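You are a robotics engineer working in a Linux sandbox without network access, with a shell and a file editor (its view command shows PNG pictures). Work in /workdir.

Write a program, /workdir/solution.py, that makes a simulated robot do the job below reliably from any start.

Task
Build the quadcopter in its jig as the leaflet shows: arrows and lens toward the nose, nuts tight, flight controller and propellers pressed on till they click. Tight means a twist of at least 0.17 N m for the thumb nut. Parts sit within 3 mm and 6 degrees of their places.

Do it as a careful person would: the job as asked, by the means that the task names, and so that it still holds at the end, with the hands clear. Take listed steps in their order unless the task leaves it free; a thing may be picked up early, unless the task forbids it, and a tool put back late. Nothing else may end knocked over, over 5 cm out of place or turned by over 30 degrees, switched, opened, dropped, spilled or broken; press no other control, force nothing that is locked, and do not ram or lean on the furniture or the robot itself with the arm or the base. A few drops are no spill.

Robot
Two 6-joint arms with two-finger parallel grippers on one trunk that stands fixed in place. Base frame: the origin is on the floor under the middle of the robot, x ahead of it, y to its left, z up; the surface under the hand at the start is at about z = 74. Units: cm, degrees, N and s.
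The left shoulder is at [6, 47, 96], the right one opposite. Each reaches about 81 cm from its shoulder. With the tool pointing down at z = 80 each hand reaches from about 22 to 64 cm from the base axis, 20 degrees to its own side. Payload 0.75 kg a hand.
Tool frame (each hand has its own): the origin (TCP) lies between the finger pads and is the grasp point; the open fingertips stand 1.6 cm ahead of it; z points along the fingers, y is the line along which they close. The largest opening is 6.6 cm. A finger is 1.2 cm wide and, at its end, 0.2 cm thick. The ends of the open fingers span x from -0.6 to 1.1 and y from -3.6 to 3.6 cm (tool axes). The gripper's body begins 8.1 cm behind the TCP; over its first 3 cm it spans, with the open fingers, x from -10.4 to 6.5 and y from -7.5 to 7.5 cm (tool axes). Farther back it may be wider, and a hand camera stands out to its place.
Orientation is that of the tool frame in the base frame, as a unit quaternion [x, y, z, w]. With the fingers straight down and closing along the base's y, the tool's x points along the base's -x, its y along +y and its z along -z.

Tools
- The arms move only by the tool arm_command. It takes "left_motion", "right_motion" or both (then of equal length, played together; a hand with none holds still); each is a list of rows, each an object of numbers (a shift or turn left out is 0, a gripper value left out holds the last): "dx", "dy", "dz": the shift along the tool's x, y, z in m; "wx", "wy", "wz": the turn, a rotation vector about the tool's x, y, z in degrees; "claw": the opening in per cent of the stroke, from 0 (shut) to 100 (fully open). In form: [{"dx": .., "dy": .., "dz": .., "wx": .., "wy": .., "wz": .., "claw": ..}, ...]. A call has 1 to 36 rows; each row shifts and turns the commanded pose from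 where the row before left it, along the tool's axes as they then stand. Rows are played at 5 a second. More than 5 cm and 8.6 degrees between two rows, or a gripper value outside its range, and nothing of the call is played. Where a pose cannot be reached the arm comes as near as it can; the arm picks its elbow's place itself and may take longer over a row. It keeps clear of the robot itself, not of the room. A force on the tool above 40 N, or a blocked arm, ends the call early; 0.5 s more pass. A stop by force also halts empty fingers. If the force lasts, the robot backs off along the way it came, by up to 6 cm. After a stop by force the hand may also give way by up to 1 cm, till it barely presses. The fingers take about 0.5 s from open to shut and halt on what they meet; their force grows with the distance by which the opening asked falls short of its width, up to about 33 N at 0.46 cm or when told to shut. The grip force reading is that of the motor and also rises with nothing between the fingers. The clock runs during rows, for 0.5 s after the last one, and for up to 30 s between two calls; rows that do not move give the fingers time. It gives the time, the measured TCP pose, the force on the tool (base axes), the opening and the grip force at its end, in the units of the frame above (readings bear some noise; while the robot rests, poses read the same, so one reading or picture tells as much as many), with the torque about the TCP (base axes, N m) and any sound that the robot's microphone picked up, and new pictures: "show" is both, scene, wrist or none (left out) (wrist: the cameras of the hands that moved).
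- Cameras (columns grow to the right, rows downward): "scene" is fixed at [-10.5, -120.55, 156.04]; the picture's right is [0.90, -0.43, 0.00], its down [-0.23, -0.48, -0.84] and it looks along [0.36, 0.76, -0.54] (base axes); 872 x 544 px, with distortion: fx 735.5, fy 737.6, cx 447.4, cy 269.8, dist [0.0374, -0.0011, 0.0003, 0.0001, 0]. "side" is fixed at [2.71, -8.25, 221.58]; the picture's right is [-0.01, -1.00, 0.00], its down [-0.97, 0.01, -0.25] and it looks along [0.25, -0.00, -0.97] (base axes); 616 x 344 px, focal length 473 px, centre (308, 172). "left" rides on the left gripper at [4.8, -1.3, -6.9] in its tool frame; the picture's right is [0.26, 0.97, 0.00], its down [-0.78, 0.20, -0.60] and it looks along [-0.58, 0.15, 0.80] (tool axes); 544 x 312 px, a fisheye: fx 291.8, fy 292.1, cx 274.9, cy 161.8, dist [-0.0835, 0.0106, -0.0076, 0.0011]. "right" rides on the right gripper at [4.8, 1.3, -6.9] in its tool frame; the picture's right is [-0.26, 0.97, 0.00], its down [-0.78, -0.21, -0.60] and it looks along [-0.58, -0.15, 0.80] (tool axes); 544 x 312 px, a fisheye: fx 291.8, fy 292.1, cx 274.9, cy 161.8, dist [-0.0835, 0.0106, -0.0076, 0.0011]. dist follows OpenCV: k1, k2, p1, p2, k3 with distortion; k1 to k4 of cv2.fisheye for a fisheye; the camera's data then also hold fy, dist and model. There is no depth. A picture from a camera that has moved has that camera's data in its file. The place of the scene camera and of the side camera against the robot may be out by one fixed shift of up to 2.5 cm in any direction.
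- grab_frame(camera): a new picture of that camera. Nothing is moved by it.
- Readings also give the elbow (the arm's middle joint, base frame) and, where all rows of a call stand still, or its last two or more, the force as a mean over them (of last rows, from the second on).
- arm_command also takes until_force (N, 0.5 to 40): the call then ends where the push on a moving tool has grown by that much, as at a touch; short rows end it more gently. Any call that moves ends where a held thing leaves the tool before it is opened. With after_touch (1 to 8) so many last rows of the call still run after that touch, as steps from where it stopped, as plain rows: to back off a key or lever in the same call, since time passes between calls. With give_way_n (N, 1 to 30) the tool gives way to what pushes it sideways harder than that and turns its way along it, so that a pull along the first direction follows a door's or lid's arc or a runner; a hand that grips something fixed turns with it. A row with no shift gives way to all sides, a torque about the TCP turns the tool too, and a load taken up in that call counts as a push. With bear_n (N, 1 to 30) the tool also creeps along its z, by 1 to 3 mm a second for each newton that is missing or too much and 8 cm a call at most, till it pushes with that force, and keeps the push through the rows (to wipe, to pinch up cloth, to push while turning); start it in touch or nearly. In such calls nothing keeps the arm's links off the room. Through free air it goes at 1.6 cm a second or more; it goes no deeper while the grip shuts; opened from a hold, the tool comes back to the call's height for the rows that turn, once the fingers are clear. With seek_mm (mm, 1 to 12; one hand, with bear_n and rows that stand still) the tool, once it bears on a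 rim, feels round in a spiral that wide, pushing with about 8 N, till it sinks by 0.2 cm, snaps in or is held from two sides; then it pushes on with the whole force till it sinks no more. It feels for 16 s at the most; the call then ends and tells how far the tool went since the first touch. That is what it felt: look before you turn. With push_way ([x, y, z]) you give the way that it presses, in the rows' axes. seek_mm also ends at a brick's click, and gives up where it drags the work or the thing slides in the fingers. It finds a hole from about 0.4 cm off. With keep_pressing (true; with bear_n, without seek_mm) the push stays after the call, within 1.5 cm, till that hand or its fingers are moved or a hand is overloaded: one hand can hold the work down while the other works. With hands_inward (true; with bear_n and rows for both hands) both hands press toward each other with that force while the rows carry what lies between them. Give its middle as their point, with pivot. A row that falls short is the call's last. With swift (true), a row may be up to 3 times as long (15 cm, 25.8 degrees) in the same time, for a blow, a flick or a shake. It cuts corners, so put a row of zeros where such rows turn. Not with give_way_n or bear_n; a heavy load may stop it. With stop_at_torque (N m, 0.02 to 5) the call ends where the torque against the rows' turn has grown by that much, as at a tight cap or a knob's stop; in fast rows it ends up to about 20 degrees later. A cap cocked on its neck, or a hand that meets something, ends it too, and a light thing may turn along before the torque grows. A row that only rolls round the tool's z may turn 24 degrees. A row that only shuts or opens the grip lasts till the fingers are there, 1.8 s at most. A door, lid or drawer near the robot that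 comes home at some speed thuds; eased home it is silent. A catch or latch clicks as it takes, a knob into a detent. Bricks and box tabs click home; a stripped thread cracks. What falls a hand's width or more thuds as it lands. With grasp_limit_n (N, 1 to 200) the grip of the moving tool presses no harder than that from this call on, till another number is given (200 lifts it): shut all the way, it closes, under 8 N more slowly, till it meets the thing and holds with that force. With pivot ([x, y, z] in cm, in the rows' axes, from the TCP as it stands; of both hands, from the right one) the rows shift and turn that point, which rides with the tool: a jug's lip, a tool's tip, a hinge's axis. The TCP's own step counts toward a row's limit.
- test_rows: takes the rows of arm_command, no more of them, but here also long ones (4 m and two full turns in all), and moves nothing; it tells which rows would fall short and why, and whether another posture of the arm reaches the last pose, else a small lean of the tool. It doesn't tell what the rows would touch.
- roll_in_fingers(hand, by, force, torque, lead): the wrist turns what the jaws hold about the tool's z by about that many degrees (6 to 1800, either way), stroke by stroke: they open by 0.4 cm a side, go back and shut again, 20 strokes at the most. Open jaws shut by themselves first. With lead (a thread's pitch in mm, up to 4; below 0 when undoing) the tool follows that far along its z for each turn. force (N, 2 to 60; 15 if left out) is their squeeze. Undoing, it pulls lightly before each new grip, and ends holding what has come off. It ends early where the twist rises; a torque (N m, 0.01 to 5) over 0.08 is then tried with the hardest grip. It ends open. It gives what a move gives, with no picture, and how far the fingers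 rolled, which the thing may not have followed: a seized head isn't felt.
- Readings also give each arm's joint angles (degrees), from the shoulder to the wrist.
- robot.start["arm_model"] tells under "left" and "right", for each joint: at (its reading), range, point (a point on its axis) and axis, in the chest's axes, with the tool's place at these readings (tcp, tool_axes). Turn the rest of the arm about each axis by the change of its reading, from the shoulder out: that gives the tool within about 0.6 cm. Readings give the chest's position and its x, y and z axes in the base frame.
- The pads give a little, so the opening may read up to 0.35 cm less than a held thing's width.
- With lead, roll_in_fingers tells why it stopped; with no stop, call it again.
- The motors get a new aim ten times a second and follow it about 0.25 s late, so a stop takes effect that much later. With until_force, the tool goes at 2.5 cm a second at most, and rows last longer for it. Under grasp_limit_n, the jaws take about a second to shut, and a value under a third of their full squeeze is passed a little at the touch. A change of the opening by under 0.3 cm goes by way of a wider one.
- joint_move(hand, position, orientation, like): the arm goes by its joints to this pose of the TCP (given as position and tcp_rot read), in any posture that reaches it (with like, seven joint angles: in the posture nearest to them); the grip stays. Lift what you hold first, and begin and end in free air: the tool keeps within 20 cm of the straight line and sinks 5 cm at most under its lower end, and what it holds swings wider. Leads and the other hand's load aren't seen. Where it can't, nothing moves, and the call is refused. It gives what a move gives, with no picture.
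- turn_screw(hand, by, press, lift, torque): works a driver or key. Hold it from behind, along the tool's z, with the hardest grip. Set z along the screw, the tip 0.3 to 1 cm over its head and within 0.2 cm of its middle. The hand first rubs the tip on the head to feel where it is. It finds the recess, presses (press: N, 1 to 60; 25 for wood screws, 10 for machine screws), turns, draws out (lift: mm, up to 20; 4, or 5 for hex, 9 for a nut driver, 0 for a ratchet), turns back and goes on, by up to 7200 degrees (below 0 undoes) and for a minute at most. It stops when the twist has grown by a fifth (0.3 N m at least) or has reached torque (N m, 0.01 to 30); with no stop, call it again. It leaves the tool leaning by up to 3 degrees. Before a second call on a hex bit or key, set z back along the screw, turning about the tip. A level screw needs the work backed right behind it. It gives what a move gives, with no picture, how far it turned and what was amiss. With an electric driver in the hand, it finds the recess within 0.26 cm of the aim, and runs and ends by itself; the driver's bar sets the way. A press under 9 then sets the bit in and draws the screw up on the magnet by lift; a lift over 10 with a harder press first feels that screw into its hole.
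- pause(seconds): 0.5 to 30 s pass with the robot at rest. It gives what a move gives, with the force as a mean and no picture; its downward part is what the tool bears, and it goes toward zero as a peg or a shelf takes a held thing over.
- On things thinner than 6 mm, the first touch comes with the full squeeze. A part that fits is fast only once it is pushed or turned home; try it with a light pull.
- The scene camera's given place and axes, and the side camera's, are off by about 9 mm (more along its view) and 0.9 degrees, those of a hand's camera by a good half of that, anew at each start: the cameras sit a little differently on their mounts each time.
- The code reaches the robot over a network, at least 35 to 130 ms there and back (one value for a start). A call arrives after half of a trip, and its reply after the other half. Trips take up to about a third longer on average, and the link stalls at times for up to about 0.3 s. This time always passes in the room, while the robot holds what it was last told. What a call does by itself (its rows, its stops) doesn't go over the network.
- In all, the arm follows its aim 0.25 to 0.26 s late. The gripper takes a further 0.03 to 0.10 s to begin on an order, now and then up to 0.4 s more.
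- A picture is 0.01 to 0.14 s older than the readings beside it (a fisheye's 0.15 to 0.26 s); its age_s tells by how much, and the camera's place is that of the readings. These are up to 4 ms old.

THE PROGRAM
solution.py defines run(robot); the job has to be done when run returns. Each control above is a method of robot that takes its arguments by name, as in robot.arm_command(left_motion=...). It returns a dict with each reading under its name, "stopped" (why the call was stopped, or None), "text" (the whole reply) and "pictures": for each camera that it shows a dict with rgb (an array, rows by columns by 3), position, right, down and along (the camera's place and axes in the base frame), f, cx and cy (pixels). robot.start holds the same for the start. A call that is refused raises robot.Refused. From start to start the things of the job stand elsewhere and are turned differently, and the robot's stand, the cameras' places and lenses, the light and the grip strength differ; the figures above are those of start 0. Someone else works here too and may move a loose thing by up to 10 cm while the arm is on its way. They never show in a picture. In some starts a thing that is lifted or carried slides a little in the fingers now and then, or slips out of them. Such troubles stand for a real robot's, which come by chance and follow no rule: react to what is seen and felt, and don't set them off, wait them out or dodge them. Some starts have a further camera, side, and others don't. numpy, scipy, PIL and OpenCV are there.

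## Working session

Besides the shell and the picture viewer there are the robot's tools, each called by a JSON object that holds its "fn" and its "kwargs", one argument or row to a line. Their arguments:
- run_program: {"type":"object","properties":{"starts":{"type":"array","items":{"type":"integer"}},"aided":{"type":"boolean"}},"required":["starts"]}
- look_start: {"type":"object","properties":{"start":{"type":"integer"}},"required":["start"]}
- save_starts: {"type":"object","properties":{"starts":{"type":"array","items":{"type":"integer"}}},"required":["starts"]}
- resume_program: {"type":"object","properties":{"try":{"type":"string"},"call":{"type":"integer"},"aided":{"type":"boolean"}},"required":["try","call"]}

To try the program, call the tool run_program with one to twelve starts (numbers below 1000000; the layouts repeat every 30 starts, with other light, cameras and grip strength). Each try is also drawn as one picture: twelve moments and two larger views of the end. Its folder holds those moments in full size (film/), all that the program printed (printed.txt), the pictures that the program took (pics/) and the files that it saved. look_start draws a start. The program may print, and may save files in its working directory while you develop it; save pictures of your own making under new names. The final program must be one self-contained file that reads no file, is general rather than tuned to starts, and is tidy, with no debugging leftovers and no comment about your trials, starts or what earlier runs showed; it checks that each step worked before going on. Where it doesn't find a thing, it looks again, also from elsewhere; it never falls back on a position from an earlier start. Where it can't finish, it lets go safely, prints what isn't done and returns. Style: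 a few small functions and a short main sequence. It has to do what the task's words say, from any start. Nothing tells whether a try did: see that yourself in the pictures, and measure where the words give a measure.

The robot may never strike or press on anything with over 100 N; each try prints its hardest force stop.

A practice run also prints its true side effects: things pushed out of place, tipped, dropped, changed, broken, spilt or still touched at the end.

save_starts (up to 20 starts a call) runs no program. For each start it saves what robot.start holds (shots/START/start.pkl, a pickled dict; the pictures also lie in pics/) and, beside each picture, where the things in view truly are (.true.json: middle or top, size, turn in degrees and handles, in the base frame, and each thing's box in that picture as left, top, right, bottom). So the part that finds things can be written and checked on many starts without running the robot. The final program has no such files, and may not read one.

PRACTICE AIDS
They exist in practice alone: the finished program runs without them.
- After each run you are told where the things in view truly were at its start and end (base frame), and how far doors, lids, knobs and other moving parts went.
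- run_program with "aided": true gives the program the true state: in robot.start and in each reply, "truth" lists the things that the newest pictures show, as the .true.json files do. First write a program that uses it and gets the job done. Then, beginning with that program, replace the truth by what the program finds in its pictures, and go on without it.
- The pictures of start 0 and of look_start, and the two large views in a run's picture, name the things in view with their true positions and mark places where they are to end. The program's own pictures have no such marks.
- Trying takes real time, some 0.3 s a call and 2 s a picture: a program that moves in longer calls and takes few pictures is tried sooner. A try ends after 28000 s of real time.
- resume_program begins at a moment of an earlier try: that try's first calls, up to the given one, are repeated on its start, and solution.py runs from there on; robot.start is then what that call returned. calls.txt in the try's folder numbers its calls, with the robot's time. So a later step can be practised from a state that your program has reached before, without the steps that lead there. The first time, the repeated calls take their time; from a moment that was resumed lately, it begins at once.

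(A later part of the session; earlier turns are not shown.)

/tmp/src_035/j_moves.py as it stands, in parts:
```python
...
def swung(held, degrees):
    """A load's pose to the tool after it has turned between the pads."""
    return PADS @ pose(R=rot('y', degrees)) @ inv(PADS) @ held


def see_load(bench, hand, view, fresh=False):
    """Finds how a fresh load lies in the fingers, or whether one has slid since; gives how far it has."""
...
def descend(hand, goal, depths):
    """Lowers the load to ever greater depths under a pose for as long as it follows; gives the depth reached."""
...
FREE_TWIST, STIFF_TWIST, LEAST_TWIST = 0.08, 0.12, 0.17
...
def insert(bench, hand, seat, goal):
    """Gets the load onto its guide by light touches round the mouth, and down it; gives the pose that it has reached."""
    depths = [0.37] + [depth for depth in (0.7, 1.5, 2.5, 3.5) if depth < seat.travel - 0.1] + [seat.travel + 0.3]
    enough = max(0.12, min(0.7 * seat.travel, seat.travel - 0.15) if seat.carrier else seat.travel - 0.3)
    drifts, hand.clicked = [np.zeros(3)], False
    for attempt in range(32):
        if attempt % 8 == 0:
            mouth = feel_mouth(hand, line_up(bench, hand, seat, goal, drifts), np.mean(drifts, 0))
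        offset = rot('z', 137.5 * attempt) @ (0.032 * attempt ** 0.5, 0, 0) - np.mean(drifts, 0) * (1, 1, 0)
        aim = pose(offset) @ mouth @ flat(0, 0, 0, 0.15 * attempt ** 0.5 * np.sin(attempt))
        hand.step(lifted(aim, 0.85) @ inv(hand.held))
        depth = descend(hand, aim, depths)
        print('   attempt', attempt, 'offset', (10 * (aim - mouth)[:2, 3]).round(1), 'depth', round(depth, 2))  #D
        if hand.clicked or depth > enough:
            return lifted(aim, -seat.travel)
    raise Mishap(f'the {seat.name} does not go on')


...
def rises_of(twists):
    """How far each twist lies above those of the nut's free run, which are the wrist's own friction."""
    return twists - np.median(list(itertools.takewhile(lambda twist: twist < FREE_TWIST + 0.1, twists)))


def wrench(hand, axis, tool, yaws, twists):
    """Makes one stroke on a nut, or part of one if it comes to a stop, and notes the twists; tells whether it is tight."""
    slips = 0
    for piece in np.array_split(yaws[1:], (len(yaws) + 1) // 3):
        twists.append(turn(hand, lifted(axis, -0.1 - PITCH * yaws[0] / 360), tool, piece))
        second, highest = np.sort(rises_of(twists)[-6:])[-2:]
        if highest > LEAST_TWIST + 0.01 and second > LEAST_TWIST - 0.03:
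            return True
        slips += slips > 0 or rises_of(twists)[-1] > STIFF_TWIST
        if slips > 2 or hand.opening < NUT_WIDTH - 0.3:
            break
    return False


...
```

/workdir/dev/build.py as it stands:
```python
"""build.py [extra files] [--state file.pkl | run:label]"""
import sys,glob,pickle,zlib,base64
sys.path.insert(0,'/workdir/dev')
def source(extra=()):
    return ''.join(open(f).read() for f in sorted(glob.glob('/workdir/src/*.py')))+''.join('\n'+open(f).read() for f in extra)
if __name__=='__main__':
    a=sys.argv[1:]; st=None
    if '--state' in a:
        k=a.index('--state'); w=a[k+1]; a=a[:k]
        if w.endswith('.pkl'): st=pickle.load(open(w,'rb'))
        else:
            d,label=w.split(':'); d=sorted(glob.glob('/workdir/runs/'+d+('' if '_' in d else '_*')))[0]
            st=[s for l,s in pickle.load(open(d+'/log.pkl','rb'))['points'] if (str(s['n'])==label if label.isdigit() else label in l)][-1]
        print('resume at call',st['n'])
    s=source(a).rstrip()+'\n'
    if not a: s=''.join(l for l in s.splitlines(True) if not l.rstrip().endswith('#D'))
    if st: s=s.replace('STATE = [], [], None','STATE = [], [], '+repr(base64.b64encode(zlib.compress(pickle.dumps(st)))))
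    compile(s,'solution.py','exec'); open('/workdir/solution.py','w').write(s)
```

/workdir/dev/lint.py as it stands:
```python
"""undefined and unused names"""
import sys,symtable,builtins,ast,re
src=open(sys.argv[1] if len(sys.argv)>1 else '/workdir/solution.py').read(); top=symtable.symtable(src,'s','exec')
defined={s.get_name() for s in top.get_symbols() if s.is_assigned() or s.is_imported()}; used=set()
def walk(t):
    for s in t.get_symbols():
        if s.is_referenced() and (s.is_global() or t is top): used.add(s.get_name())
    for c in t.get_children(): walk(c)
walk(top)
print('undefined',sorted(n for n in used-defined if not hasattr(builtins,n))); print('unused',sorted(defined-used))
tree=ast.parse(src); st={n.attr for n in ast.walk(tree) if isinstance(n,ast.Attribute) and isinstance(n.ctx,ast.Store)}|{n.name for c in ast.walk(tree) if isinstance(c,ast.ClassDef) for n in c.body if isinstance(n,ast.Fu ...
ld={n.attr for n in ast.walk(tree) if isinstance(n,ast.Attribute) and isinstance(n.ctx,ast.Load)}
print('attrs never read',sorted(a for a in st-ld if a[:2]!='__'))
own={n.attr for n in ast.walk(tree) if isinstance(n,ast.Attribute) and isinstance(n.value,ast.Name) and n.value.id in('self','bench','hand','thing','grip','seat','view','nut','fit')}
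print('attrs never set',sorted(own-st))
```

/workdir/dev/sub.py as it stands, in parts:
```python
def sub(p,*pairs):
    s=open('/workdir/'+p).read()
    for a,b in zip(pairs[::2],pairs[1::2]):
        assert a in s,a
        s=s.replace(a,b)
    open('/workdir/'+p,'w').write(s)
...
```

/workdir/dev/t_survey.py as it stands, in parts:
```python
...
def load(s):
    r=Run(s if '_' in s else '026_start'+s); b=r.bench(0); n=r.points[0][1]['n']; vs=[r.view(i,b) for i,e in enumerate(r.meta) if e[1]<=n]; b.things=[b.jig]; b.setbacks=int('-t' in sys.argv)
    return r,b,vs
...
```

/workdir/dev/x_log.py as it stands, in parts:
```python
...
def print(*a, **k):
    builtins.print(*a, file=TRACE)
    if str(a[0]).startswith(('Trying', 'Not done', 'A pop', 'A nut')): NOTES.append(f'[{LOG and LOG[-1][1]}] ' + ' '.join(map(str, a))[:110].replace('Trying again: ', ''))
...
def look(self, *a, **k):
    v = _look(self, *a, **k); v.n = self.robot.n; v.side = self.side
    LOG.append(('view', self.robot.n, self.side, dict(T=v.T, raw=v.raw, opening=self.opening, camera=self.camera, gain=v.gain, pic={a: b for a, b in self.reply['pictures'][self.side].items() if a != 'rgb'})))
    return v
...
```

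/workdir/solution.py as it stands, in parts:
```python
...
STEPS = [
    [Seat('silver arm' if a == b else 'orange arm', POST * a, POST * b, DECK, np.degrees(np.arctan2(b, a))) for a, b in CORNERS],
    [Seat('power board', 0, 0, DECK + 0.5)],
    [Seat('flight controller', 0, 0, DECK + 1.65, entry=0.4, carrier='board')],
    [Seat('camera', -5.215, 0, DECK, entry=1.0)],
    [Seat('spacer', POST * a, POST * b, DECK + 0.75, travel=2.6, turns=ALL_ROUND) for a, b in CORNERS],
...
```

```bash
cd /workdir; cat src/e_arm.py | sed -n 60,238p; cat dev/x_test.py
```

```text
class Hand:
    """One arm. raw is what its motors read, aim what they were told and q where the joints truly are."""

    def __init__(self, robot, side):
        self.robot, self.side = robot, side
        self.errors, self.sightings, self.heading, self.gain = np.zeros(18), [], np.zeros(6), 1.0
        self.parked, self.load, self.grip, self.held, self.clicked, self.pops = False, None, None, None, False, []
        self.read(robot.start)
        self.aim = self.raw
        self.mount = inv(forward(side, self.raw)) @ View(robot.start['pictures'][side]).T

    def read(self, reply):
        side = self.side
        raw = np.delete(reply[f'{side}_joint angles'], 2) * READING_SIGNS[side]
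        told, T = pose(reply[f'{side}_position'], Rotation.from_quat(reply[f'{side}_tcp_rot']).as_matrix()), forward(side, raw)
        miss = np.r_[told[:3, 3] - T[:3, 3], to_vector(told @ inv(T))[3:]]
        weight = np.array([8, 8, 8, 1, 1, 1])
        J = jacobian(side, raw, T[:3, 3]) * weight[:, None]
        self.raw = raw + np.linalg.solve(J.T @ J + np.eye(6), J.T @ (miss * weight))
        self.opening, self.reply = reply[f'{side}_width'], reply
        self.hear(str(reply.get('heard')), told[:2, 3])

    def hear(self, sounds, place):
        """Notes a click, and where the hand was when something that had clicked popped loose."""
        if sounds not in ('None', ''): print('    HEARD', sounds); NOTES.extend(['pop'] * ('pop' in sounds))  #D
        if 'snap' in sounds or 'click' in sounds:
            self.clicked, self.pops = True, [pop for pop in self.pops if norm(pop - place) > 2]
        if 'pop' in sounds:
            self.pops.append(place)

    @property
    def q(self):
        return true_joints(self.side, self.raw, self.errors)

    @property
    def T(self):
        return self.pose(self.q)

    @property
    def camera(self):
        """The camera's pose in the tool's frame."""
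        return self.mount @ from_vector(self.errors[12:])

    def pose(self, q):
        return forward(self.side, q)

    def camera_at(self, raw):
        return self.pose(true_joints(self.side, raw, self.errors)) @ self.camera

    def to_raw(self, q):
        return q - self.errors[:6] - self.errors[6:12] * levers(self.side, q - self.errors[:6])

    def margins(self, T):
        """How far each joint is from its limits with the tool at these poses."""
        q = backward(self.side, T)
        low, high = LIMITS[0] + np.maximum(self.errors[:6], 0), LIMITS[1] + np.minimum(self.errors[:6], 0)
        return np.nan_to_num(np.minimum(q - low, high - q), nan=-1)

    def reach(self, T):
        return backward(self.side, T) if self.margins(T).min() > 0 else None

    def strain(self, T):
        """How awkward these poses of the tool are; inf beyond reach."""
        margins = self.margins(T)
        tight = np.maximum(1 - margins / (10, 5, 17, 10, 20, 8), 0)
        return np.where(margins.min(-1) > 0, (4 * tight ** 2 + 6 * tight ** 8).sum(-1), np.inf)

    def lead(self, q, heading):
        """How far the aim must lie ahead of joints that move this way, against weight and friction."""
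        lever = levers(self.side, q)
        return SAG * lever + heading * (FRICTION + LOADED_FRICTION * abs(lever))

    def send(self, tool, **arguments):
        """Makes a call, and raises a mishap if it was cut short or the load has gone."""
        self.read(getattr(self.robot, tool)(**arguments))
        trouble = self.reply['stopped'] or ''
        if trouble:
            self.aim = self.raw + self.lead(self.q, 0)
        if self.load and (self.opening < self.grip.width - 0.5 or 'left the tool' in trouble):
            thing, self.load = self.load, None
            thing.T = self.T @ self.held
            raise Lost(thing, 'slipped out')
        if trouble:
            raise Mishap(trouble)

    def play(self, aims, opening=None, squeeze=FULL_GRIP, rest=0, **options):
        """Leads the motors through some aims, in rows as long as the robot allows."""
        poses, start, turn = [forward(self.side, self.aim)], self.aim, 20 if options.get('swift') else 8
        for aim in aims:
            length = to_vector(inv(poses[-1]) @ forward(self.side, aim))
            count = int(max(norm(length[:3]) / 4.5, norm(length[3:]) / turn, (abs(aim - start) / (8, 8, 8, 8, 8, turn)).max())) + 1
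            while True:
                part = [forward(self.side, q) for q in np.linspace(start, aim, count + 1)]
                steps = np.array([to_vector(inv(a) @ b) for a, b in itertools.pairwise(part)])
                if norm(steps[:, :3], axis=1).max() < 4.9 and norm(steps[:, 3:], axis=1).max() < turn + 0.5:
                    break
                count += 1
            poses, start = poses + part[1:], aim
        poses += poses[-1:] * max(rest, len(poses) == 1)
        steps = [to_vector(inv(a) @ b) / (100, 100, 100, 1, 1, 1) for a, b in itertools.pairwise(poses)]
        rows = [dict(zip(('dx', 'dy', 'dz', 'wx', 'wy', 'wz'), step.round(7).tolist())) for step in steps]
        if opening is not None:
            rows[0]['claw'], options['grasp_limit_n'] = float(np.clip(100 * opening / OPEN, 0, 100)), squeeze
        self.aim = start
        for first in range(0, len(rows), 36):
            self.send('arm_command', **{f'{self.side}_motion': rows[first:first + 36]}, **options)

    def follow(self, path, **options):
        """Moves the true joints along a path."""
        aims, last = [], self.q
        for q in path:
            self.heading = np.where(abs(q - last) > 0.02, np.sign(q - last), self.heading)
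            aims.append(self.to_raw(q) + self.lead(q, self.heading))
            last = q
        self.play(aims, **options)

    def line(self, goal, step=1.0, **options):
        """Moves the tool straight to a pose, by about one step a row."""
        start = self.T
        way = to_vector(inv(start) @ goal)
        count = int(max(norm(way[:3]), norm(way[3:]) / 4) / step) + 1
        path = backward(self.side, np.array([blend(start, goal, (k + 1) / count) for k in range(count)]))
        self.follow(path[np.isfinite(path).all(1)], **options)

    def fingers(self, opening, squeeze=FULL_GRIP):
        self.play([], opening=opening, squeeze=squeeze, rest=2)

    def jump(self, aim):
        """Gives the motors an aim outright, which is more exact than rows that add up to it."""
        T, before, self.aim = forward(self.side, aim), self.aim, aim
        try:
            self.send('joint_move', hand=self.side, position=T[:3, 3].tolist(),
                      orientation=Rotation.from_matrix(T[:3, :3]).as_quat().tolist(),
                      like=np.insert(aim * READING_SIGNS[self.side], 2, 0).tolist())
        except self.robot.Refused:
            NOTES.append('refused')  #D
            self.aim = before
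            self.play([aim])

    def step(self, goal, steady=False):
        """A short exact move of the tool; when steady, the arm doesn't swing sideways."""
        q = backward(self.side, goal)
        if not np.isfinite(q).all():
            raise Mishap('a pose is out of reach')
        self.heading = np.sign(q - self.q) * (abs(q - self.q) > 0.03)
        self.heading[0] *= not steady
        self.jump(self.to_raw(q) + self.lead(q, self.heading))

    def close_in(self, goal, tolerance=0.13):
        """Comes down on a pose, and again with a better aim for as long as the tool ends off it."""
        bias = np.zeros(3)
        for slack in (0, 0.05, 0.1, 0.15):
            self.step(pose((0, 0, 0.9) - bias) @ goal)
            self.step(pose(-bias) @ goal)
            miss = (self.T - goal)[:3, 3]
            print('    miss', (10 * miss).round(1))  #D
            if abs(miss).max() < tolerance + slack:
                return
            bias = np.clip(bias + 0.6 * miss, -0.3, 0.3)
        if norm(miss) > 0.45:
            raise Mishap('something is in the way of the fingers')

    def relax(self):
        """Takes back whatever push the arm has, without moving it."""
        self.jump(self.raw + self.lead(self.q, 0))

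    def look(self):
        self.play([], rest=1, show='wrist')
        view = View(self.reply['pictures'][self.side], self.gain)
        view.raw, view.opening, self.gain = self.raw, self.opening, view.gain
        return self.locate(view)

    def locate(self, view):
        """Gives one of this hand's pictures its pose and the fingers' mask, by all that is known of the arm now."""
        view.T = self.camera_at(view.raw)
        view.hide(fingers_model(round(view.opening, 1)), inv(self.camera), 3 if self.errors.any() else 14)
        return view

# experiment: let arms swing in the fingers, and drop parts so that they topple
_mount, SWUNG = mount, []
def mount(bench, hand, seat, goal):
    if hand.load.kind == 'arm' and len(SWUNG) <= len(bench.filled) and len(SWUNG) < 2:
        SWUNG.append(1)
        bench.go(hand, hand.reach(lifted(goal, (12, 8)[len(SWUNG) - 1]) @ inv(hand.held)))
        try:
            for n in (3, 2, 1.4, 1):
                hand.play([], opening=0, rest=4, grasp_limit_n=n)
                v = hand.look(); T = v.T @ inv(hand.camera)
                s = Fit(v, [(hand.load.model, T @ hand.held)], T @ PADS, HELD_DOUBT, bench.bodies(hand.load), 12, 2.0).score
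                print('  LOOSEN', n, hand.opening, s, hand.reply[hand.side + '_grasp_force'])
                if s < 0.4: break
        finally:
            hand.play([], opening=0, rest=2, grasp_limit_n=200)
    return _mount(bench, hand, seat, goal)

_mount2, DROPPED = mount, set()
def mount(bench, hand, seat, goal):
    thing = hand.load
    if (thing.kind in ('spacer', 'nut') or (thing.kind == 'arm' and len(bench.filled) == 2)) and thing.kind not in DROPPED:
        DROPPED.add(thing.kind)
        bodies = bench.bodies(thing)
        spots = Holding([hand.grip], [(c + 3 * (T[2, 3] > 74.5) + abs(T[0, 3] - 45) / 5, T) for c, T in free_spots(bench, thing, [*bodies, *((HAND_BERTH, pose(o.T[:3, 3])) for o in loose(bench) if o is not thing)])] or free_spots(bench, thing, bodies), 8, bodies)
        spots.cheapest(); spot = spots.poses[spots.costs.argmin()]
        tool = lifted(spot, 3.5 if thing.kind != 'arm' else 2.5) @ inv(hand.held)
        ways = (('y', 50), ('y', -50), ('x', 45), ('x', -45), ('y', 35), ('y', -35), ('y', 0)) if thing.kind != 'arm' else (('x', 50), ('x', -50), ('x', 42), ('x', -42), ('x', 35), ('x', -35), ('x', 0))
        qs = [hand.reach(tool @ pose(R=rot(a, d))) for a, d in ways]
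        qs = [q for q in qs if q is not None and clearance(move(hand.pose(q), gripper_points(3)), bodies) > 1]
        bench.go(hand, qs[0]); print('  DROP', thing.name, spot[:2, 3], round(tilt_of(load_pose(hand))))
        hand.play([], opening=hand.opening + 1, rest=2); hand.line(lifted(hand.T, 4)); hand.fingers(0)
    return _mount2(bench, hand, seat, goal)
```

```bash
cd /workdir; n=$(grep -n "depth 1.32" runs/030_start117/trace.txt | head -1 | cut -d: -f1); sed -n "$((n-48)),$((n+60))p" runs/030_start117/trace.txt | cut -c1-120; grep -n "MISHAP" runs/030_start117/trace.txt
```

```text
    load [0.06, 0.08, 0.13] 262 [ 0.  0.  0. -0.  0. -0.]
    jig 0.85 141 [ 0.03  0.03  0.   -0.01 -0.    0.05]
    lower 0.35 [12.5 12.8 53.7] [-5.0, -4.5, 24.4]
    load [0.05, 0.07, 0.14] 263 [ 0. -0. -0.  0. -0.  0.]
    jig 0.85 136 [0.04 0.02 0.01 0.   0.   0.  ]
    lower 0.35 [19.2 19.5 69.9] [4.4, 3.0, 30.4]
    load [0.08, 0.11, 0.14] 296 [ 0.  0.  0. -0. -0. -0.]
    jig 0.85 136 [ 0.02 -0.01  0.   -0.02 -0.    0.04]
    lower -0.35 [13.  14.2 47.7] [-7.0, -6.5, 24.5]
   mouth lies deeper by -0.3
    lower -0.37 [1.  0.6 2. ] [1.8, 1.6, 3.4]
    lower -0.70 [1.  0.5 5.1] [-6.9, -6.9, 5.0]
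   attempt 0 offset [-10.6 -10.8] depth 0.19
    lower -0.37 [0.6 0.3 1.9] [1.3, 1.3, 6.2]
    lower -0.70 [0.9 0.6 5.1] [0.1, -0.8, 6.3]
   attempt 1 offset [-10.8 -10.6] depth 0.19
    lower -0.37 [-0.   1.1  1.7] [1.2, 1.9, 4.4]
    lower -0.70 [0.4 1.4 4.7] [2.5, 2.7, 7.7]
   attempt 2 offset [-10.5 -11.2] depth 0.23
    lower -0.37 [-0.3  0.3  1.1] [-5.0, -5.1, 4.5]
    lower -0.70 [-0.2  0.3  4.3] [-10.1, -9.7, 5.4]
   attempt 3 offset [-10.2 -10.3] depth 0.27
    lower -0.37 [0.9 0.1 1.7] [0.2, 1.1, 3.4]
    lower -0.70 [1.5 0.4 4.3] [-6.1, -5.3, 4.2]
   attempt 4 offset [-11.2 -10.9] depth 0.27
    lower -0.37 [-0.2  0.8  1. ] [0.9, 1.6, 1.8]
    lower -0.70 [0.7 1.4 4.2] [-10.3, -10.5, 3.5]
   attempt 5 offset [-10.  -11.2] depth 0.28
    lower -0.37 [ 1.  -0.4  0.7] [1.2, 1.7, 4.4]
    lower -0.70 [2.1 0.7 3.9] [0.8, 1.3, 6.2]
   attempt 6 offset [-10.8 -10. ] depth 0.31
    lower -0.37 [0.6 0.4 1.2] [2.9, 1.9, 2.8]
    lower -0.70 [1.4 1.  3.4] [-3.0, -2.9, 3.0]
   attempt 7 offset [-11.  -11.5] depth 0.36
    load [0.1, 0.22, 0.24] 212 [ 0.24  0.04  0.08  0.1  -1.49  0.34]
    jig 0.78 232 [0.   0.02 0.02 0.06 0.03 0.05]
    lower 0.35 [ 7.3  9.1 22. ] [2.6, 2.8, 12.0]
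    load [0.1, 0.16, 0.16] 185 [-0.  0. -0.  0. -0.  0.]
    jig 0.67 359 [-0.01 -0.01  0.05  0.08  0.04 -0.03]
    lower 0.35 [ 5.7  7.1 18.5] [-2.7, -1.4, 9.6]
    load [0.12, 0.13, 0.21] 195 [ 0.  0.  0. -0.  0. -0.]
    jig 0.66 357 [-0.04 -0.03  0.05  0.1   0.06 -0.04]
    lower -0.35 [ 9.6  4.6 20.2] [0.5, 0.6, 10.9]
   mouth lies deeper by 1.61
    lower -0.37 [-0.2  0.3 -0.5] [1.0, 1.0, 2.4]
    lower -0.70 [0.1 0.4 0.4] [1.9, 2.1, 1.9]
    lower -1.50 [1.9 2.3 5.4] [-0.6, -0.6, 4.1]
    lower -2.50 [ 4.4  4.7 11.8] [2.5, 1.9, 5.8]
   attempt 8 offset [-8.1 -9.4] depth 1.32
    lower -0.37 [ 0.3 -1.1 -0.6] [-5.0, -4.8, 2.5]
    lower -0.70 [0.4 0.6 1.1] [0.6, 1.9, 2.4]
    lower -1.50 [2.9 2.  6.2] [2.0, 1.5, 3.7]
   attempt 9 offset [-9.8 -9.3] depth 0.88
    lower -0.37 [-0.8  0.5 -0.3] [0.3, 1.8, 1.8]
    lower -0.70 [-0.4  1.2  1.1] [-3.7, -3.8, 3.1]
    lower -1.50 [2.7 2.4 5.8] [3.0, 4.2, 4.8]
    lower -2.50 [ 4.9  4.7 12.7] [1.1, 1.4, 7.8]
   attempt 10 offset [ -8.5 -10.6] depth 1.23
    lower -0.37 [ 1.  -1.  -0.4] [2.0, 1.7, 1.9]
    lower -0.70 [ 0.9 -0.3  0.1] [1.1, 1.0, 1.8]
    lower -1.50 [2.5 1.3 5.5] [1.7, 1.8, 3.9]
    lower -2.50 [ 4.9  3.7 12. ] [-1.3, -0.6, 6.4]
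   attempt 11 offset [-8.6 -8.7] depth 1.3
    lower -0.37 [-0.2 -0.6 -0.2] [-1.4, -1.4, 3.1]
    lower -0.70 [0.7 0.5 1.9] [0.2, -0.7, 4.0]
    lower -1.50 [3.  2.1 6.4] [1.9, 1.4, 4.3]
   attempt 12 offset [ -9.9 -10.3] depth 0.86
    lower -0.37 [-0.5  0.6 -0.1] [1.7, 1.8, 1.3]
    lower -0.70 [-0.1  0.2  0.9] [0.6, 0.8, 2.5]
    lower -1.50 [1.3 2.3 5.8] [-6.9, -6.4, 4.0]
    lower -2.50 [ 4.1  5.3 11.7] [3.5, 3.6, 6.1]
   attempt 13 offset [ -7.8 -10. ] depth 1.33
    lower -0.37 [ 0.2 -0.7 -0.1] [1.7, 0.7, 0.9]
    lower -0.70 [ 0.7 -0.3  0.8] [0.6, 0.1, 2.6]
    lower -1.50 [2.6 2.5 5.4] [1.7, 2.3, 3.4]
    lower -2.50 [ 4.6  4.7 12.1] [3.8, 3.1, 6.3]
   attempt 14 offset [-9.6 -8.7] depth 1.29
    lower -0.37 [ 0.  -0.4 -0.5] [0.9, 1.8, 1.7]
    lower -0.70 [0.7 0.5 1.8] [-6.0, -6.5, 2.3]
    lower -1.50 [2.4 1.9 7.1] [-5.5, -5.3, 6.0]
   attempt 15 offset [ -9.1 -10.9] depth 0.79
    load [0.09, 0.16, 0.21] 200 [ 0.  0.  0. -0.  0.  0.]
    jig 0.82 218 [ 0.01 -0.03  0.05  0.14  0.04  0.03]
    lower 0.35 [ 4.8  6.  15.1] [-1.5, -1.8, 8.9]
    load [0.11, 0.16, 0.2] 195 [-0.  0.  0. -0.  0.  0.]
    jig 0.67 343 [ 0.03 -0.04  0.02  0.02  0.    0.03]
    lower 0.35 [ 4.9  5.1 12.2] [3.6, 4.2, 7.1]
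    load [0.12, 0.13, 0.27] 196 [-0.  0. -0.  0.  0. -0.]
    jig 0.69 342 [ 0.   -0.05  0.03  0.08  0.04 -0.01]
    lower -0.35 [ 7.5  3.  15.4] [-2.7, -3.0, 9.0]
   mouth lies deeper by 1.55
    lower -0.37 [ 0.1 -0.2 -0. ] [1.7, 1.6, 1.8]
    lower -0.70 [-0.   0.2  0.2] [-5.0, -5.6, 1.3]
    lower -1.50 [1.4 1.5 3.8] [-0.9, -0.6, 3.6]
    lower -2.50 [ 4.6  3.7 10.2] [2.8, 3.6, 5.2]
   attempt 16 offset [-6.8 -7.7] depth 1.48
    lower -0.37 [ 0.7 -0.8 -0.6] [0.8, 0.4, 1.7]
    lower -0.70 [ 1.  -0.3 -0. ] [-9.0, -8.2, 0.2]
    lower -1.50 [2.4 1.4 5.3] [0.6, 0.0, 4.4]
    lower -2.50 [ 5.1  3.8 12.1] [2.6, 0.8, 6.7]
   attempt 17 offset [-9.1 -8.5] depth 1.29
    lower -0.37 [-0.5 -0.3 -0.5] [0.8, 2.1, 1.4]
    lower -0.70 [-0.1  1.4  0.5] [-5.1, -4.9, 0.7]
    lower -1.50 [1.3 2.2 5.1] [0.6, -0.4, 3.7]
    lower -2.50 [ 3.4  4.4 11.6] [-1.8, -1.5, 6.9]
   attempt 18 offset [-6.8 -9.5] depth 1.34
    lower -0.37 [ 0.6 -0.2 -0.2] [2.1, 1.3, 1.6]
    lower -0.70 [ 0.8 -1.2 -1. ] [0.3, -0.4, 2.6]
    lower -1.50 [2.5 0.9 4.1] [1.4, 0.3, 3.4]
300:[501] t=615 MISHAP the silver arm does not go on
305:[512] t=628 MISHAP a silver arm is not where it was put
374:[637] t=795 MISHAP a pose is out of reach
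392:[664] t=826 MISHAP a pose is out of reach
```

```bash
cd /workdir; for r in 142 147; do grep -n "stroke z\|strokes\|check nut" runs/035_start$r/trace.txt | tail -42 | cut -c1-110; echo; done
```

```text
742:    stroke z 0.29 [-0.05  0.02] 2.05
746:    stroke z 0.27 [-0.02 -0.01] 2.05
749:    stroke z 0.25 [0.04 0.05] 2.05
753:    stroke z 0.21 [0.   0.07] 2.04
756:    stroke z 0.22 [-0.03 -0.05] 2.05
759:    stroke z 0.19 [0.03 0.07] 2.04
762:    stroke z 0.15 [-0.01 -0.02] 2.05
765:    stroke z 0.06 [ 0.01 -0.04] 2.04
767:   check nut 0.81 [-0.02 -0.04  0.13 -0.42 -0.03  0.15]
802:   strokes left 7 135
806:    stroke z 0.10 [0.06 0.09 0.14] 2.08
809:    stroke z 0.11 [0.09 0.07 0.06] 2.05
812:    stroke z 0.11 [0.09 0.07 0.1 ] 2.08
815:    stroke z 0.10 [0.11 0.24 0.37] 2.08
817:   check nut 0.87 [-0.05  0.02  0.03 -0.4   0.21  0.02]
818:   strokes right 19 90
821:    stroke z 0.11 [-0.02  0.03] 2.04
824:    stroke z 0.09 [0.01 0.04] 2.04
827:    stroke z 0.09 [-0.02  0.01] 2.04
830:    stroke z 0.08 [ 0.02 -0.02] 2.04
833:    stroke z 0.07 [0.   0.03] 2.04
836:    stroke z 0.06 [-0.03  0.15] 2.04
839:    stroke z 0.03 [0.39] 2.05
841:   check nut 0.72 [-0.04 -0.02  0.04 -0.07 -0.25  0.06]
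842:   strokes right 29 75
845:    stroke z 0.09 [-0.03 -0.05] 2.08
848:    stroke z 0.09 [-0.03  0.01] 2.05
851:    stroke z 0.07 [-0.01  0.07] 2.08
854:    stroke z 0.05 [0.01 0.01] 2.05
857:    stroke z -0.02 [0.05 0.04] 2.07
860:    stroke z 0.00 [0.06 0.04] 2.05
863:    stroke z 0.02 [0.19 0.2 ] 2.05
865:   check nut 0.7 [-0.    0.01  0.01 -0.19  0.33  0.09]
866:   strokes left 24 90
869:    stroke z 0.11 [-0.05 -0.06] 2.04
872:    stroke z 0.11 [-0.01  0.01] 2.04
876:    stroke z 0.08 [-0.06 -0.03] 2.04
879:    stroke z 0.10 [-0.05  0.  ] 2.04
882:    stroke z 0.09 [-0.01 -0.04] 2.04
885:    stroke z 0.06 [-0.03  0.01] 2.04
888:    stroke z 0.02 [0.25 0.31] 2.05
890:   check nut 0.76 [ 0.01  0.02  0.01 -0.58  0.14  0.22]

704:    stroke z 0.26 [-0.02  0.01] 2.08
707:    stroke z 0.24 [-0.04 -0.06] 2.05
710:    stroke z 0.23 [-0.02  0.01] 2.08
713:    stroke z 0.21 [-0.04  0.02] 2.05
716:    stroke z 0.20 [-0.03  0.01] 2.07
719:    stroke z 0.19 [-0.03 -0.03] 2.05
722:    stroke z 0.19 [-0.01  0.07] 2.05
725:    stroke z 0.15 [-0.05  0.04] 2.07
727:   check nut 0.7 [ 0.05  0.03  0.05  0.16 -0.03  0.  ]
755:   strokes right 7 150
758:    stroke z 0.12 [0.07 0.04 0.06 0.06] 2.04
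761:    stroke z 0.14 [0.05 0.06 0.06 0.05] 2.04
764:    stroke z 0.12 [0.16 0.31 0.27] 2.09
766:   check nut 0.68 [-0.04 -0.02  0.04  0.11 -0.08  0.06]
767:   strokes right 19 90
770:    stroke z 0.10 [ 0.02 -0.03] 2.08
773:    stroke z 0.12 [0.   0.05] 2.08
776:    stroke z 0.12 [0.01 0.07] 2.08
779:    stroke z 0.11 [0.02 0.08] 2.08
782:    stroke z 0.10 [0.   0.01] 2.07
785:    stroke z 0.07 [0.01 0.22] 2.05
788:    stroke z 0.09 [0.37] 2.05
790:   check nut 0.76 [-0.03 -0.01  0.09 -0.05  0.35 -0.02]
791:   strokes right 19 90
794:    stroke z 0.09 [-0.01 -0.02] 2.04
797:    stroke z 0.11 [0.03 0.02] 2.04
800:    stroke z 0.11 [-0.01  0.07] 2.04
803:    stroke z 0.11 [-0.01 -0.02] 2.04
806:    stroke z 0.08 [-0.03 -0.05] 2.04
809:    stroke z 0.06 [0.04 0.39] 2.05
812:    stroke z 0.06 [0.38] 2.07
814:   check nut 0.77 [-0.03  0.01  0.01 -0.19 -0.03  0.12]
815:   strokes right 29 75
819:    stroke z 0.09 [-0.05 -0.  ] 2.05
822:    stroke z 0.07 [-0.07  0.  ] 2.08
825:    stroke z 0.10 [-0.08 -0.04] 2.04
828:    stroke z 0.08 [-0.05 -0.04] 2.08
831:    stroke z 0.06 [-0.02 -0.05] 2.04
834:    stroke z 0.05 [-0.03 -0.04] 2.08
837:    stroke z 0.03 [0.01 0.46] 2.04
840:    stroke z 0.02 [0.18] 2.07
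842:   check nut 0.73 [-0.04  0.03  0.05  0.24  0.31  0.02]
```

```bash
cd /workdir; cat dev/x_job.py; python3 - <<'E'
import sys; sys.path.insert(0,'/workdir/dev')
from sub import sub
sub('src/j_moves.py', """        depth = descend(hand, aim, depths)
        print('   attempt'""", """        depth = descend(hand, aim, depths)
        if 0.6 < depth < enough:  # wedged on the guide: see how it is tilted, and go on with it level
            see_load(bench, hand, hand.look())
            depth = descend(hand, aim, [deeper for deeper in depths if deeper > depth])
        print('   attempt'""",
"""        second, highest = np.sort(rises_of(twists)[-6:])[-2:]
        if highest > LEAST_TWIST + 0.01 and second > LEAST_TWIST - 0.03:
""", """        highest = np.sort(rises_of(twists)[-6:])[-3:]
        if highest.mean() > LEAST_TWIST + 0.01 and highest[1] > LEAST_TWIST - 0.03:
""")
E
cat > dev/x_wedge.py <<'E'

# experiment: misjudge an arm's tilt so that it wedges on its post
_feel, TILTED = feel_mouth, []
def feel_mouth(hand, mouth, drift):
    mouth = _feel(hand, mouth, drift)
    if hand.load.kind == 'arm' and hand.load not in TILTED:
        TILTED.append(hand.load)
        a = (-7, 7, -10, 10)[(len(TILTED) - 1) % 4]
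        print('  TILT', a)
        hand.held = swung(hand.held, a)
    return mouth
del STEPS[1:]
E
python3 dev/build.py dev/x_log.py dev/x_job.py dev/x_wedge.py; tail -30 solution.py
```

```text
def run(robot):
    robot, bench = begin(robot)
    try:
        build(bench)
        withdraw(bench)
        print('Not done:', unfinished(bench))
    except Exception:
        traceback.print_exc(file=__import__('sys').stdout)
    finally:
        save()
        summary(robot, bench)
        robot.start = dict(robot.start, pictures=dict(left=pic, right=pic))
    bench = Bench(robot)
    if STATE: restore(bench, pickle.loads(zlib.decompress(base64.b64decode(STATE))))
    return robot, bench


def run(robot):
    robot, bench = begin(robot)
    try:
        build(bench)
        withdraw(bench)
        print('Not done:', unfinished(bench))
    except Exception:
        traceback.print_exc(file=__import__('sys').stdout)
    finally:
        save()
        summary(robot, bench)


# experiment: misjudge an arm's tilt so that it wedges on its post
_feel, TILTED = feel_mouth, []
def feel_mouth(hand, mouth, drift):
    mouth = _feel(hand, mouth, drift)
    if hand.load.kind == 'arm' and hand.load not in TILTED:
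        TILTED.append(hand.load)
        a = (-7, 7, -10, 10)[(len(TILTED) - 1) % 4]
        print('  TILT', a)
        hand.held = swung(hand.held, a)
    return mouth
del STEPS[1:]
```

```bash
cd /workdir; sed -i 's/^del STEPS\[1:\]$/_open = open_seats\ndef open_seats(bench):\n    return _open(bench) if len(bench.filled) < 4 else []/' dev/x_wedge.py; python3 dev/build.py dev/x_log.py dev/x_job.py dev/x_wedge.py; tail -5 solution.py
```

```text
        hand.held = swung(hand.held, a)
    return mouth
_open = open_seats
def open_seats(bench):
    return _open(bench) if len(bench.filled) < 4 else []
```

{"fn": "run_program", "kwargs": {
  "starts": [129,159]
}}

```text
start 129: the program ran to its end; ended at 649 s after 447 calls; force stops 0; side effects: none; picture: runs/036_start129/film.png
truly, at the start (base frame, cm): orange motor arm middle [54.1, 27.4, 76.3], turned -70.0 degrees; silver motor arm middle [31.1, 31.8, 75.8], turned 90.0 degrees; orange motor arm middle [41.9, 18.7, 76.2], turned 106.0 degrees; silver motor arm middle [43.1, 46.4, 75.8], turned -139.0 degrees; power board middle [45.4, -22.7, 74.8], turned -112.0 degrees; nose camera middle [52.6, -6.5, 75.4], turned 176.0 degrees; red spacer middle [44.6, -8.8, 75.3], turned 42.0 degrees; red spacer middle [46.2, -14.5, 75.3], turned -135.0 degrees; red spacer middle [48.1, -8.0, 75.3], turned -38.0 degrees; red spacer middle [62.2, -10.3, 75.3], turned 27.0 degrees; top plate middle [65.8, -36.0, 74.7], turned -6.0 degrees; orange propeller middle [66.7, 37.0, 74.9], turned 106.0 degrees; white propeller middle [57.9, -25.0, 74.9], turned 169.0 degrees; orange propeller middle [36.6, -9.2, 74.9], turned 50.0 degrees; white propeller middle [58.2, 50.5, 74.9], turned 153.0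 degrees; flight controller middle [34.7, -29.7, 74.6], turned -47.0 degrees
truly, at the end (base frame, cm): orange motor arm middle [56.4, 1.6, 77.1], turned -45.0 degrees; silver motor arm middle [45.6, 1.6, 77.1], turned -135.0 degrees; orange motor arm middle [45.6, 12.4, 77.1], turned 135.0 degrees; silver motor arm middle [56.4, 12.4, 77.1], turned 46.0 degrees; power board middle [45.4, -22.7, 74.8], turned -112.0 degrees; nose camera middle [52.6, -6.5, 75.4], turned 176.0 degrees; red spacer middle [44.6, -8.8, 75.3], turned 42.0 degrees; red spacer middle [46.2, -14.5, 75.3], turned -135.0 degrees; red spacer middle [48.1, -8.0, 75.3], turned -38.0 degrees; red spacer middle [62.2, -10.3, 75.3], turned 27.0 degrees; top plate middle [65.8, -36.0, 74.7], turned -6.0 degrees; orange propeller middle [66.7, 37.0, 74.9], turned 106.0 degrees; white propeller middle [57.9, -25.0, 74.9], turned 169.0 degrees; orange propeller middle [36.6, -9.2, 74.9], turned 50.0 degrees; white propeller middle [58.2, 50.5, 74.9], turned 153.0 degrees; flight controller middle [34.7, -29.7, 74.6], turned -47.0 degrees
[173] a orange arm slipped out; [354] the orange arm needs another grip; [447] Not done: ['power board', 'flight controller', 'camera', 'spacer', 'spacer', 'spacer', 'spacer', 'top plate',  | filled 4 cpu 117 rss 265

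start 159: the program ran to its end; ended at 577 s after 399 calls; force stops 0; side effects: none; picture: runs/036_start159/film.png
truly, at the start (base frame, cm): orange motor arm middle [54.1, 27.5, 76.3], turned -70.0 degrees; silver motor arm middle [31.0, 31.8, 75.8], turned 90.0 degrees; orange motor arm middle [41.9, 18.7, 76.2], turned 106.0 degrees; silver motor arm middle [43.1, 46.4, 75.8], turned -139.0 degrees; power board middle [45.4, -22.7, 74.8], turned -112.0 degrees; nose camera middle [52.6, -6.4, 75.4], turned 176.0 degrees; red spacer middle [44.6, -8.7, 75.3], turned 42.0 degrees; red spacer middle [46.2, -14.4, 75.3], turned -135.0 degrees; red spacer middle [48.1, -8.0, 75.3], turned -38.0 degrees; red spacer middle [62.2, -10.2, 75.3], turned 27.0 degrees; top plate middle [65.8, -36.0, 74.7], turned -6.0 degrees; orange propeller middle [66.6, 37.0, 74.9], turned 106.0 degrees; white propeller middle [57.9, -25.0, 74.9], turned 169.0 degrees; orange propeller middle [36.6, -9.2, 74.9], turned 50.0 degrees; white propeller middle [58.2, 50.6, 74.9], turned 153.0 degrees; flight controller middle [34.7, -29.7, 74.6], turned -47.0 degrees
truly, at the end (base frame, cm): orange motor arm middle [56.4, 1.6, 77.1], turned -45.0 degrees; silver motor arm middle [45.5, 1.7, 77.1], turned -137.0 degrees; orange motor arm middle [45.6, 12.4, 77.1], turned 135.0 degrees; silver motor arm middle [56.4, 12.4, 77.1], turned 45.0 degrees; power board middle [45.4, -22.7, 74.8], turned -112.0 degrees; nose camera middle [52.6, -6.4, 75.4], turned 176.0 degrees; red spacer middle [44.6, -8.7, 75.3], turned 42.0 degrees; red spacer middle [46.2, -14.4, 75.3], turned -135.0 degrees; red spacer middle [48.1, -8.0, 75.3], turned -38.0 degrees; red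 spacer middle [62.2, -10.2, 75.3], turned 27.0 degrees; top plate middle [65.8, -36.0, 74.7], turned -6.0 degrees; orange propeller middle [66.6, 37.0, 74.9], turned 106.0 degrees; white propeller middle [57.9, -25.0, 74.9], turned 169.0 degrees; orange propeller middle [36.6, -9.2, 74.9], turned 50.0 degrees; white propeller middle [58.2, 50.6, 74.9], turned 153.0 degrees; flight controller middle [34.7, -29.7, 74.6], turned -47.0 degrees
[275] a pose is out of reach; [399] Not done: ['power board', 'flight controller', 'camera', 'spacer', 'spacer', 'spacer', 'spacer', 'top plate',  | filled 4 cpu 95 rss 261
```

```bash
cd /workdir; for r in 129 159; do grep -A22 "TILT" runs/036_start$r/trace.txt | grep -v "see \|miss" | cut -c1-100 | awk '/TILT/{p=1} p{print} /check/{p=0}'; echo ======; done; grep -B22 "out of reach" runs/036_start159/trace.txt | cut -c1-120 | head -60
```

```text
  TILT -7
    lower -0.37 [-0.5 -0.1 -2.4] [-4.8, 3.9, 1.4]
    lower -0.70 [-0.7 -0.1 -1.9] [4.0, -3.5, -3.0]
    lower -1.50 [ 0.  -0.3 -0.2] [1.1, -1.3, 1.9]
    lower -2.50 [-0.3  0.  -1.3] [-2.9, 2.2, 1.7]
    lower -3.50 [-0.2 -0.2 -0.6] [0.9, -0.5, 1.6]
    lower -4.60 [ 0.2 -0.3  3.5] [0.0, 0.9, 7.9]
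   attempt 0 offset [0.3 0. ] depth 4.25
    jig 0.78 892 [ 0.08 -0.02  0.07  0.11  0.02 -0.17]
   check orange arm 0.63 [-0.03  0.01  0.01  0.01  0.06 -1.02]
  TILT 7
    lower -0.37 [-0.1  0.  -0.2] [2.2, 1.7, 2.2]
    lower -0.70 [-0.1  0.5  1.3] [0.0, 1.0, 2.4]
    lower -1.50 [-0.1  0.2 -0.3] [-6.7, -8.0, 2.0]
    lower -2.50 [0.3 0.1 0.2] [0.2, 0.8, 2.6]
    lower -3.50 [ 0.4 -0.1  0.1] [-6.0, -9.1, 3.7]
    lower -4.60 [0.8 0.7 4. ] [-6.6, -11.6, 8.0]
   attempt 0 offset [ 0.9 -0.5] depth 4.2
    jig 0.82 430 [ 0.12 -0.05  0.1   0.13  0.22  0.16]
   check silver arm 0.72 [ 0.06 -0.04 -0.02 -0.11 -0.09  1.01]
  TILT -10
    lower -0.37 [ 0.6  1.3 -0.4] [4.2, 5.2, 1.6]
    lower -0.70 [ 0.4  1.2 -3. ] [7.8, 8.1, 1.7]
    lower -1.50 [0.5 1.4 1. ] [1.6, 2.5, 2.9]
    lower -2.50 [-0.4  0.3 -4.4] [-3.3, -5.1, -2.4]
    lower -3.50 [0.2 1.5 0.8] [-1.2, -1.7, 3.0]
    lower -4.60 [0.3 2.3 5.9] [4.9, 5.5, 9.7]
   attempt 0 offset [ 0.4 -0.1] depth 4.01
    jig 0.73 738 [0.11 0.06 0.02 0.09 0.1  0.31]
   check silver arm 0.71 [-0.07  0.03  0.03 -0.03  0.08 -0.93]
  TILT 10
    lower -0.37 [-0.8 -0.4 -0.1] [2.0, -1.1, 2.1]
    lower -0.70 [-0.4 -0.7  1.1] [-5.7, 4.6, 1.9]
    lower -1.50 [-0.  -1.   1.1] [0.4, -0.7, 4.0]
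    lower -2.50 [-0.4 -1.3  0.7] [-1.1, 0.0, 4.2]
    lower -3.50 [-0.  -0.7  2.2] [-2.1, 2.0, 3.3]
    lower -4.60 [ 0.3 -1.2  4. ] [-1.1, 1.7, 5.8]
   attempt 0 offset [0.8 0.7] depth 4.2
    jig 0.77 413 [ 0.08 -0.06  0.07 -0.16 -0.01 -0.03]
   check orange arm 0.66 [ 0.07  0.03 -0.02  0.38  0.01 -0.32]
======
  TILT -7
    lower -0.37 [ 0.3 -1.1 -1.4] [3.7, -2.6, 0.9]
    lower -0.70 [ 0.5 -0.8  0.2] [11.9, -11.1, -2.0]
    lower -1.50 [ 0.3 -0.9  0.4] [1.9, -1.6, 1.5]
    lower -2.50 [ 0.5 -0.6  0.7] [1.9, -0.8, 1.8]
    lower -3.50 [ 0.2 -0.6 -0. ] [1.7, -2.0, 1.8]
    lower -4.60 [ 0.5 -0.9  3.5] [0.5, -1.1, 6.0]
   attempt 0 offset [0.1 0.4] depth 4.25
    jig 0.77 746 [ 0.11 -0.02 -0.   -0.16 -0.11 -0.12]
   check orange arm 0.78 [-0.06 -0.01  0.05  0.19 -0.22 -0.31]
  TILT 7
    lower -0.37 [ 1.3 -0.8  4.5] [0.7, -0.3, 5.1]
   attempt 0 offset [0.6 0.3] depth -0.08
    lower -0.37 [ 0.7 -0.4  4. ] [-1.6, 1.4, 6.3]
   attempt 1 offset [0.4 0.5] depth -0.03
    lower -0.37 [ 1.7 -0.8  4.5] [1.3, -1.0, 5.4]
   attempt 2 offset [ 0.6 -0.2] depth -0.08
    lower -0.37 [-0.8 -0.4 -0.3] [0.4, -0.7, 0.8]
    lower -0.70 [-0.6 -0.5  0.5] [1.1, -1.2, 2.1]
    lower -1.50 [-0.5 -0.6  0.6] [1.3, -1.7, 2.4]
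    lower -2.50 [-0.3 -0.  -0.8] [-0.8, 0.8, 1.4]
    lower -3.50 [-0.6  0.2 -0.1] [-0.4, 0.2, 1.9]
    lower -4.60 [-0.2 -0.5  4.2] [-3.1, 2.1, 8.4]
   attempt 3 offset [0.9 0.7] depth 4.18
    jig 0.85 414 [ 0.01  0.02  0.05 -0.14 -0.01 -0.17]
   check orange arm 0.69 [ 0.03  0.03 -0.01  0.17  0.23 -0.25]
  TILT -10
Trying again: a pose is out of reach
[275] t=420 MISHAP a pose is out of reach
    load [0.08, 0.39, 0.83] 0 [ 0.   -0.01  0.04  0.09 10.32 -0.12]
    load [0.71, 0.74] 0 [-0.  0. -0. -0.  0.  0.]
    lower 0.20 [-0.7 -0.5 -0.5] [-3.6, -5.5, 5.0]
    lower -0.15 [0.5 0.5 1.8] [-2.3, -2.0, 5.6]
    lower -0.40 [1.  1.4 4.3] [-4.1, -5.7, 7.5]
[291] t=440 ready 2
  mount silver arm [34.1  8.1] 11.8 right 43 [ 2.6  2.6  2.1  0.   0.  45. ]
    opening 1.29 held [-0.07  0.09 -0.04  0.27  0.06  0.03]
    load [0.6, 0.74] 0 [-0.01 -0.01 -0.01  0.11 -0.41 -0.39]
[304] t=455 picked silver arm
    load [0.76, 0.83] 0 [ 0.  0.  0. -0.  0. -0.]
    jig 0.83 385 [ 0.02 -0.01  0.04  0.1   0.08  0.07]
    lower 0.35 [-0.4 -0.5 -2.5] [-0.4, -1.6, 0.8]
    load [0.75, 0.81] 0 [ 0.  0.  0. -0.  0. -0.]
--
  TILT 10
    lower -0.37 [0.6 0.1 1.1] [0.2, 0.4, 2.6]
    lower -0.70 [0.9 0.6 1.1] [0.3, 2.1, 2.7]
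    lower -1.50 [0.9 1.1 3.8] [0.5, -0.9, 4.7]
    lower -2.50 [0.6 0.6 1.9] [-5.0, -5.2, 3.1]
    lower -3.50 [1.6 1.4 4.5] [2.1, 0.8, 5.1]
    lower -4.60 [1.1 0.4 3.9] [-5.3, -6.3, 5.5]
   attempt 0 offset [ 0.  -0.2] depth 4.21
    jig 0.72 651 [ 0.04 -0.01  0.07  0.22  0.13  0.32]
   check silver arm 0.68 [ 0. -0.  0.  0.  0.  0.]
======
    see silver arm 0.66 [-0.07 -0.06  0.23 -0.17  0.97  0.21]
[249] t=382 ready 2
  mount silver arm [34.1  7.9] 10.5 right 43 [ 2.6  2.6  2.1  0.   0.  45. ]
    see silver arm 0.82 [-0.03 -0.04 -0.1   0.36 -1.25  0.13]
    see silver arm 0.78 [-0.02  0.01  0.04 -0.06 -0.1  -0.04]
    miss [ 0.2 -1.  -1.9]
    miss [-0.4  0.1  1.1]
    see silver arm 0.68 [-0.02  0.02  0.01  0.1  -0.    0.06]
    opening 1.3 held [-0.08 -0.06 -0.05  0.38  0.03 -0.2 ]
    load [0.57, 0.69] 0 [-0.01 -0.01  0.    0.17 -0.4   0.27]
[264] t=406 picked silver arm
    load [0.68, 0.81] 0 [ 0.01 -0.    0.03 -0.2   0.25 -0.14]
    jig 0.84 380 [ 0.03 -0.03  0.04  0.12  0.11  0.05]
    lower 0.35 [ 0.1 -0.6 -1.1] [2.6, 2.5, 1.6]
    load [0.81, 0.82] 0 [-0. -0. -0.  0.  0.  0.]
    jig 0.81 387 [0.05 0.01 0.04 0.09 0.07 0.08]
    lower 0.35 [-1.  -0.1 -1.4] [1.4, 2.0, 1.1]
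    load [0.79, 0.8] 0 [-0. -0.  0.  0.  0.  0.]
    jig 0.82 380 [ 0.03 -0.    0.04  0.09  0.11  0.05]
    lower -0.35 [0.2 1.7 2.9] [-1.2, -2.0, 0.9]
   mouth lies deeper by -0.02
  TILT -10
Trying again: a pose is out of reach
[275] t=420 MISHAP a pose is out of reach
```

```bash
cd /workdir; python3 - <<'E'
import sys; sys.path.insert(0,'/workdir/dev')
from sub import sub
sub('src/j_moves.py', "# wedged on the guide: see how it is tilted, and go on with it level", "# stuck part of the way down: it may have turned in the fingers")
E
python3 dev/build.py; python3 dev/lint.py; wc solution.py; grep -n "#D\|NOTES\|TRACE\|checkpoint\|traceback\|open(" solution.py; sed -n 1,92p solution.py; sed -n '/^# -* .*\(picture\|vision\|seeing\)/,+5p' solution.py | head -5; grep -n "^# ---" solution.py
```

```text
undefined []
unused ['run']
attrs never read []
attrs never set []
  2089  12832 100881 solution.py
"""Builds the quadcopter in its jig, guided by the two hand cameras.

Lengths are in cm, angles in degrees, poses are 4 x 4 matrices. Every part has a 3-D model whose
edges are fitted to the pictures: on the table to grasp it, in the fingers to know how it is held,
and on the jig to check that it sits. The jig, fitted in the same way, tells where the hand truly is.
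"""
import itertools
from collections import Counter
from functools import lru_cache

import cv2
import numpy as np
from scipy.optimize import least_squares
from scipy.spatial import ConvexHull
from scipy.spatial.transform import Rotation

inv, norm = np.linalg.inv, np.linalg.norm


class Mishap(Exception):
    """A step has failed, but may be tried again."""


class Lost(Mishap):
    """A part has to be looked for anew."""

    def __init__(self, thing, why):
        super().__init__(f'a {thing.name} {why}')
        self.thing = thing


# ---------------------------------------------------------------- poses

def rot(axis, degrees):
    c, s = np.cos(np.radians(degrees)), np.sin(np.radians(degrees))
    i, j, k = {'x': (0, 1, 2), 'y': (1, 2, 0), 'z': (2, 0, 1)}[axis]
    R = np.zeros((*c.shape, 3, 3))
    R[..., i, i], R[..., j, j], R[..., j, k], R[..., k, j], R[..., k, k] = 1, c, -s, s, c
    return R


def pose(position=(0, 0, 0), R=np.eye(3)):
    T = np.eye(4)
    T[:3, :3], T[:3, 3] = R, position
    return T


def flat(x, y, z, yaw=0.0):
    return pose((x, y, z), rot('z', yaw))


def lifted(T, height):
    return pose((0, 0, height)) @ T


def backed(T, way):
    return T @ pose((0, 0, -way))


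def move(T, points):
    return np.asarray(points, float) @ T[:3, :3].T + T[:3, 3]


def from_vector(v):
    """The pose that shifts by v[:3] and turns by the rotation vector v[3:]."""
    return pose(v[:3], cv2.Rodrigues(np.radians(np.asarray(v[3:], float)))[0])


def to_vector(T):
    return np.r_[T[:3, 3], Rotation.from_matrix(T[:3, :3]).as_rotvec(degrees=True)]


def blend(A, B, share):
    return A @ from_vector(to_vector(inv(A) @ B) * share)


def yaw_of(T):
    return np.degrees(np.arctan2(T[1, 0], T[0, 0]))


def tilt_of(T):
    return np.degrees(np.arccos(np.clip(abs(T[2, 2]), 0, 1)))


def wrapped(degrees, period=360):
    return (degrees + period / 2) % period - period / 2


def unit(v):
    return v / (norm(v, axis=-1, keepdims=True) + 1e-12)


# ---------------------------------------------------------------- fitting models to pictures

class View:
    """A hand camera's picture; T is the best knowledge of the camera's pose."""

32:# ---------------------------------------------------------------- poses
93:# ---------------------------------------------------------------- models of the things
231:# ---------------------------------------------------------------- fitting models to pictures
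474:# ---------------------------------------------------------------- finding things on the table
620:# ---------------------------------------------------------------- the arms
855:# ---------------------------------------------------------------- keeping clear
931:# ---------------------------------------------------------------- learning the arms' errors and the table
1093:# ---------------------------------------------------------------- finding the parts
1219:# ---------------------------------------------------------------- choosing a grip
1377:# ---------------------------------------------------------------- the places of the parts
1406:# ---------------------------------------------------------------- picking up and setting down
1580:# ---------------------------------------------------------------- mounting a part
1820:# ---------------------------------------------------------------- the job
```

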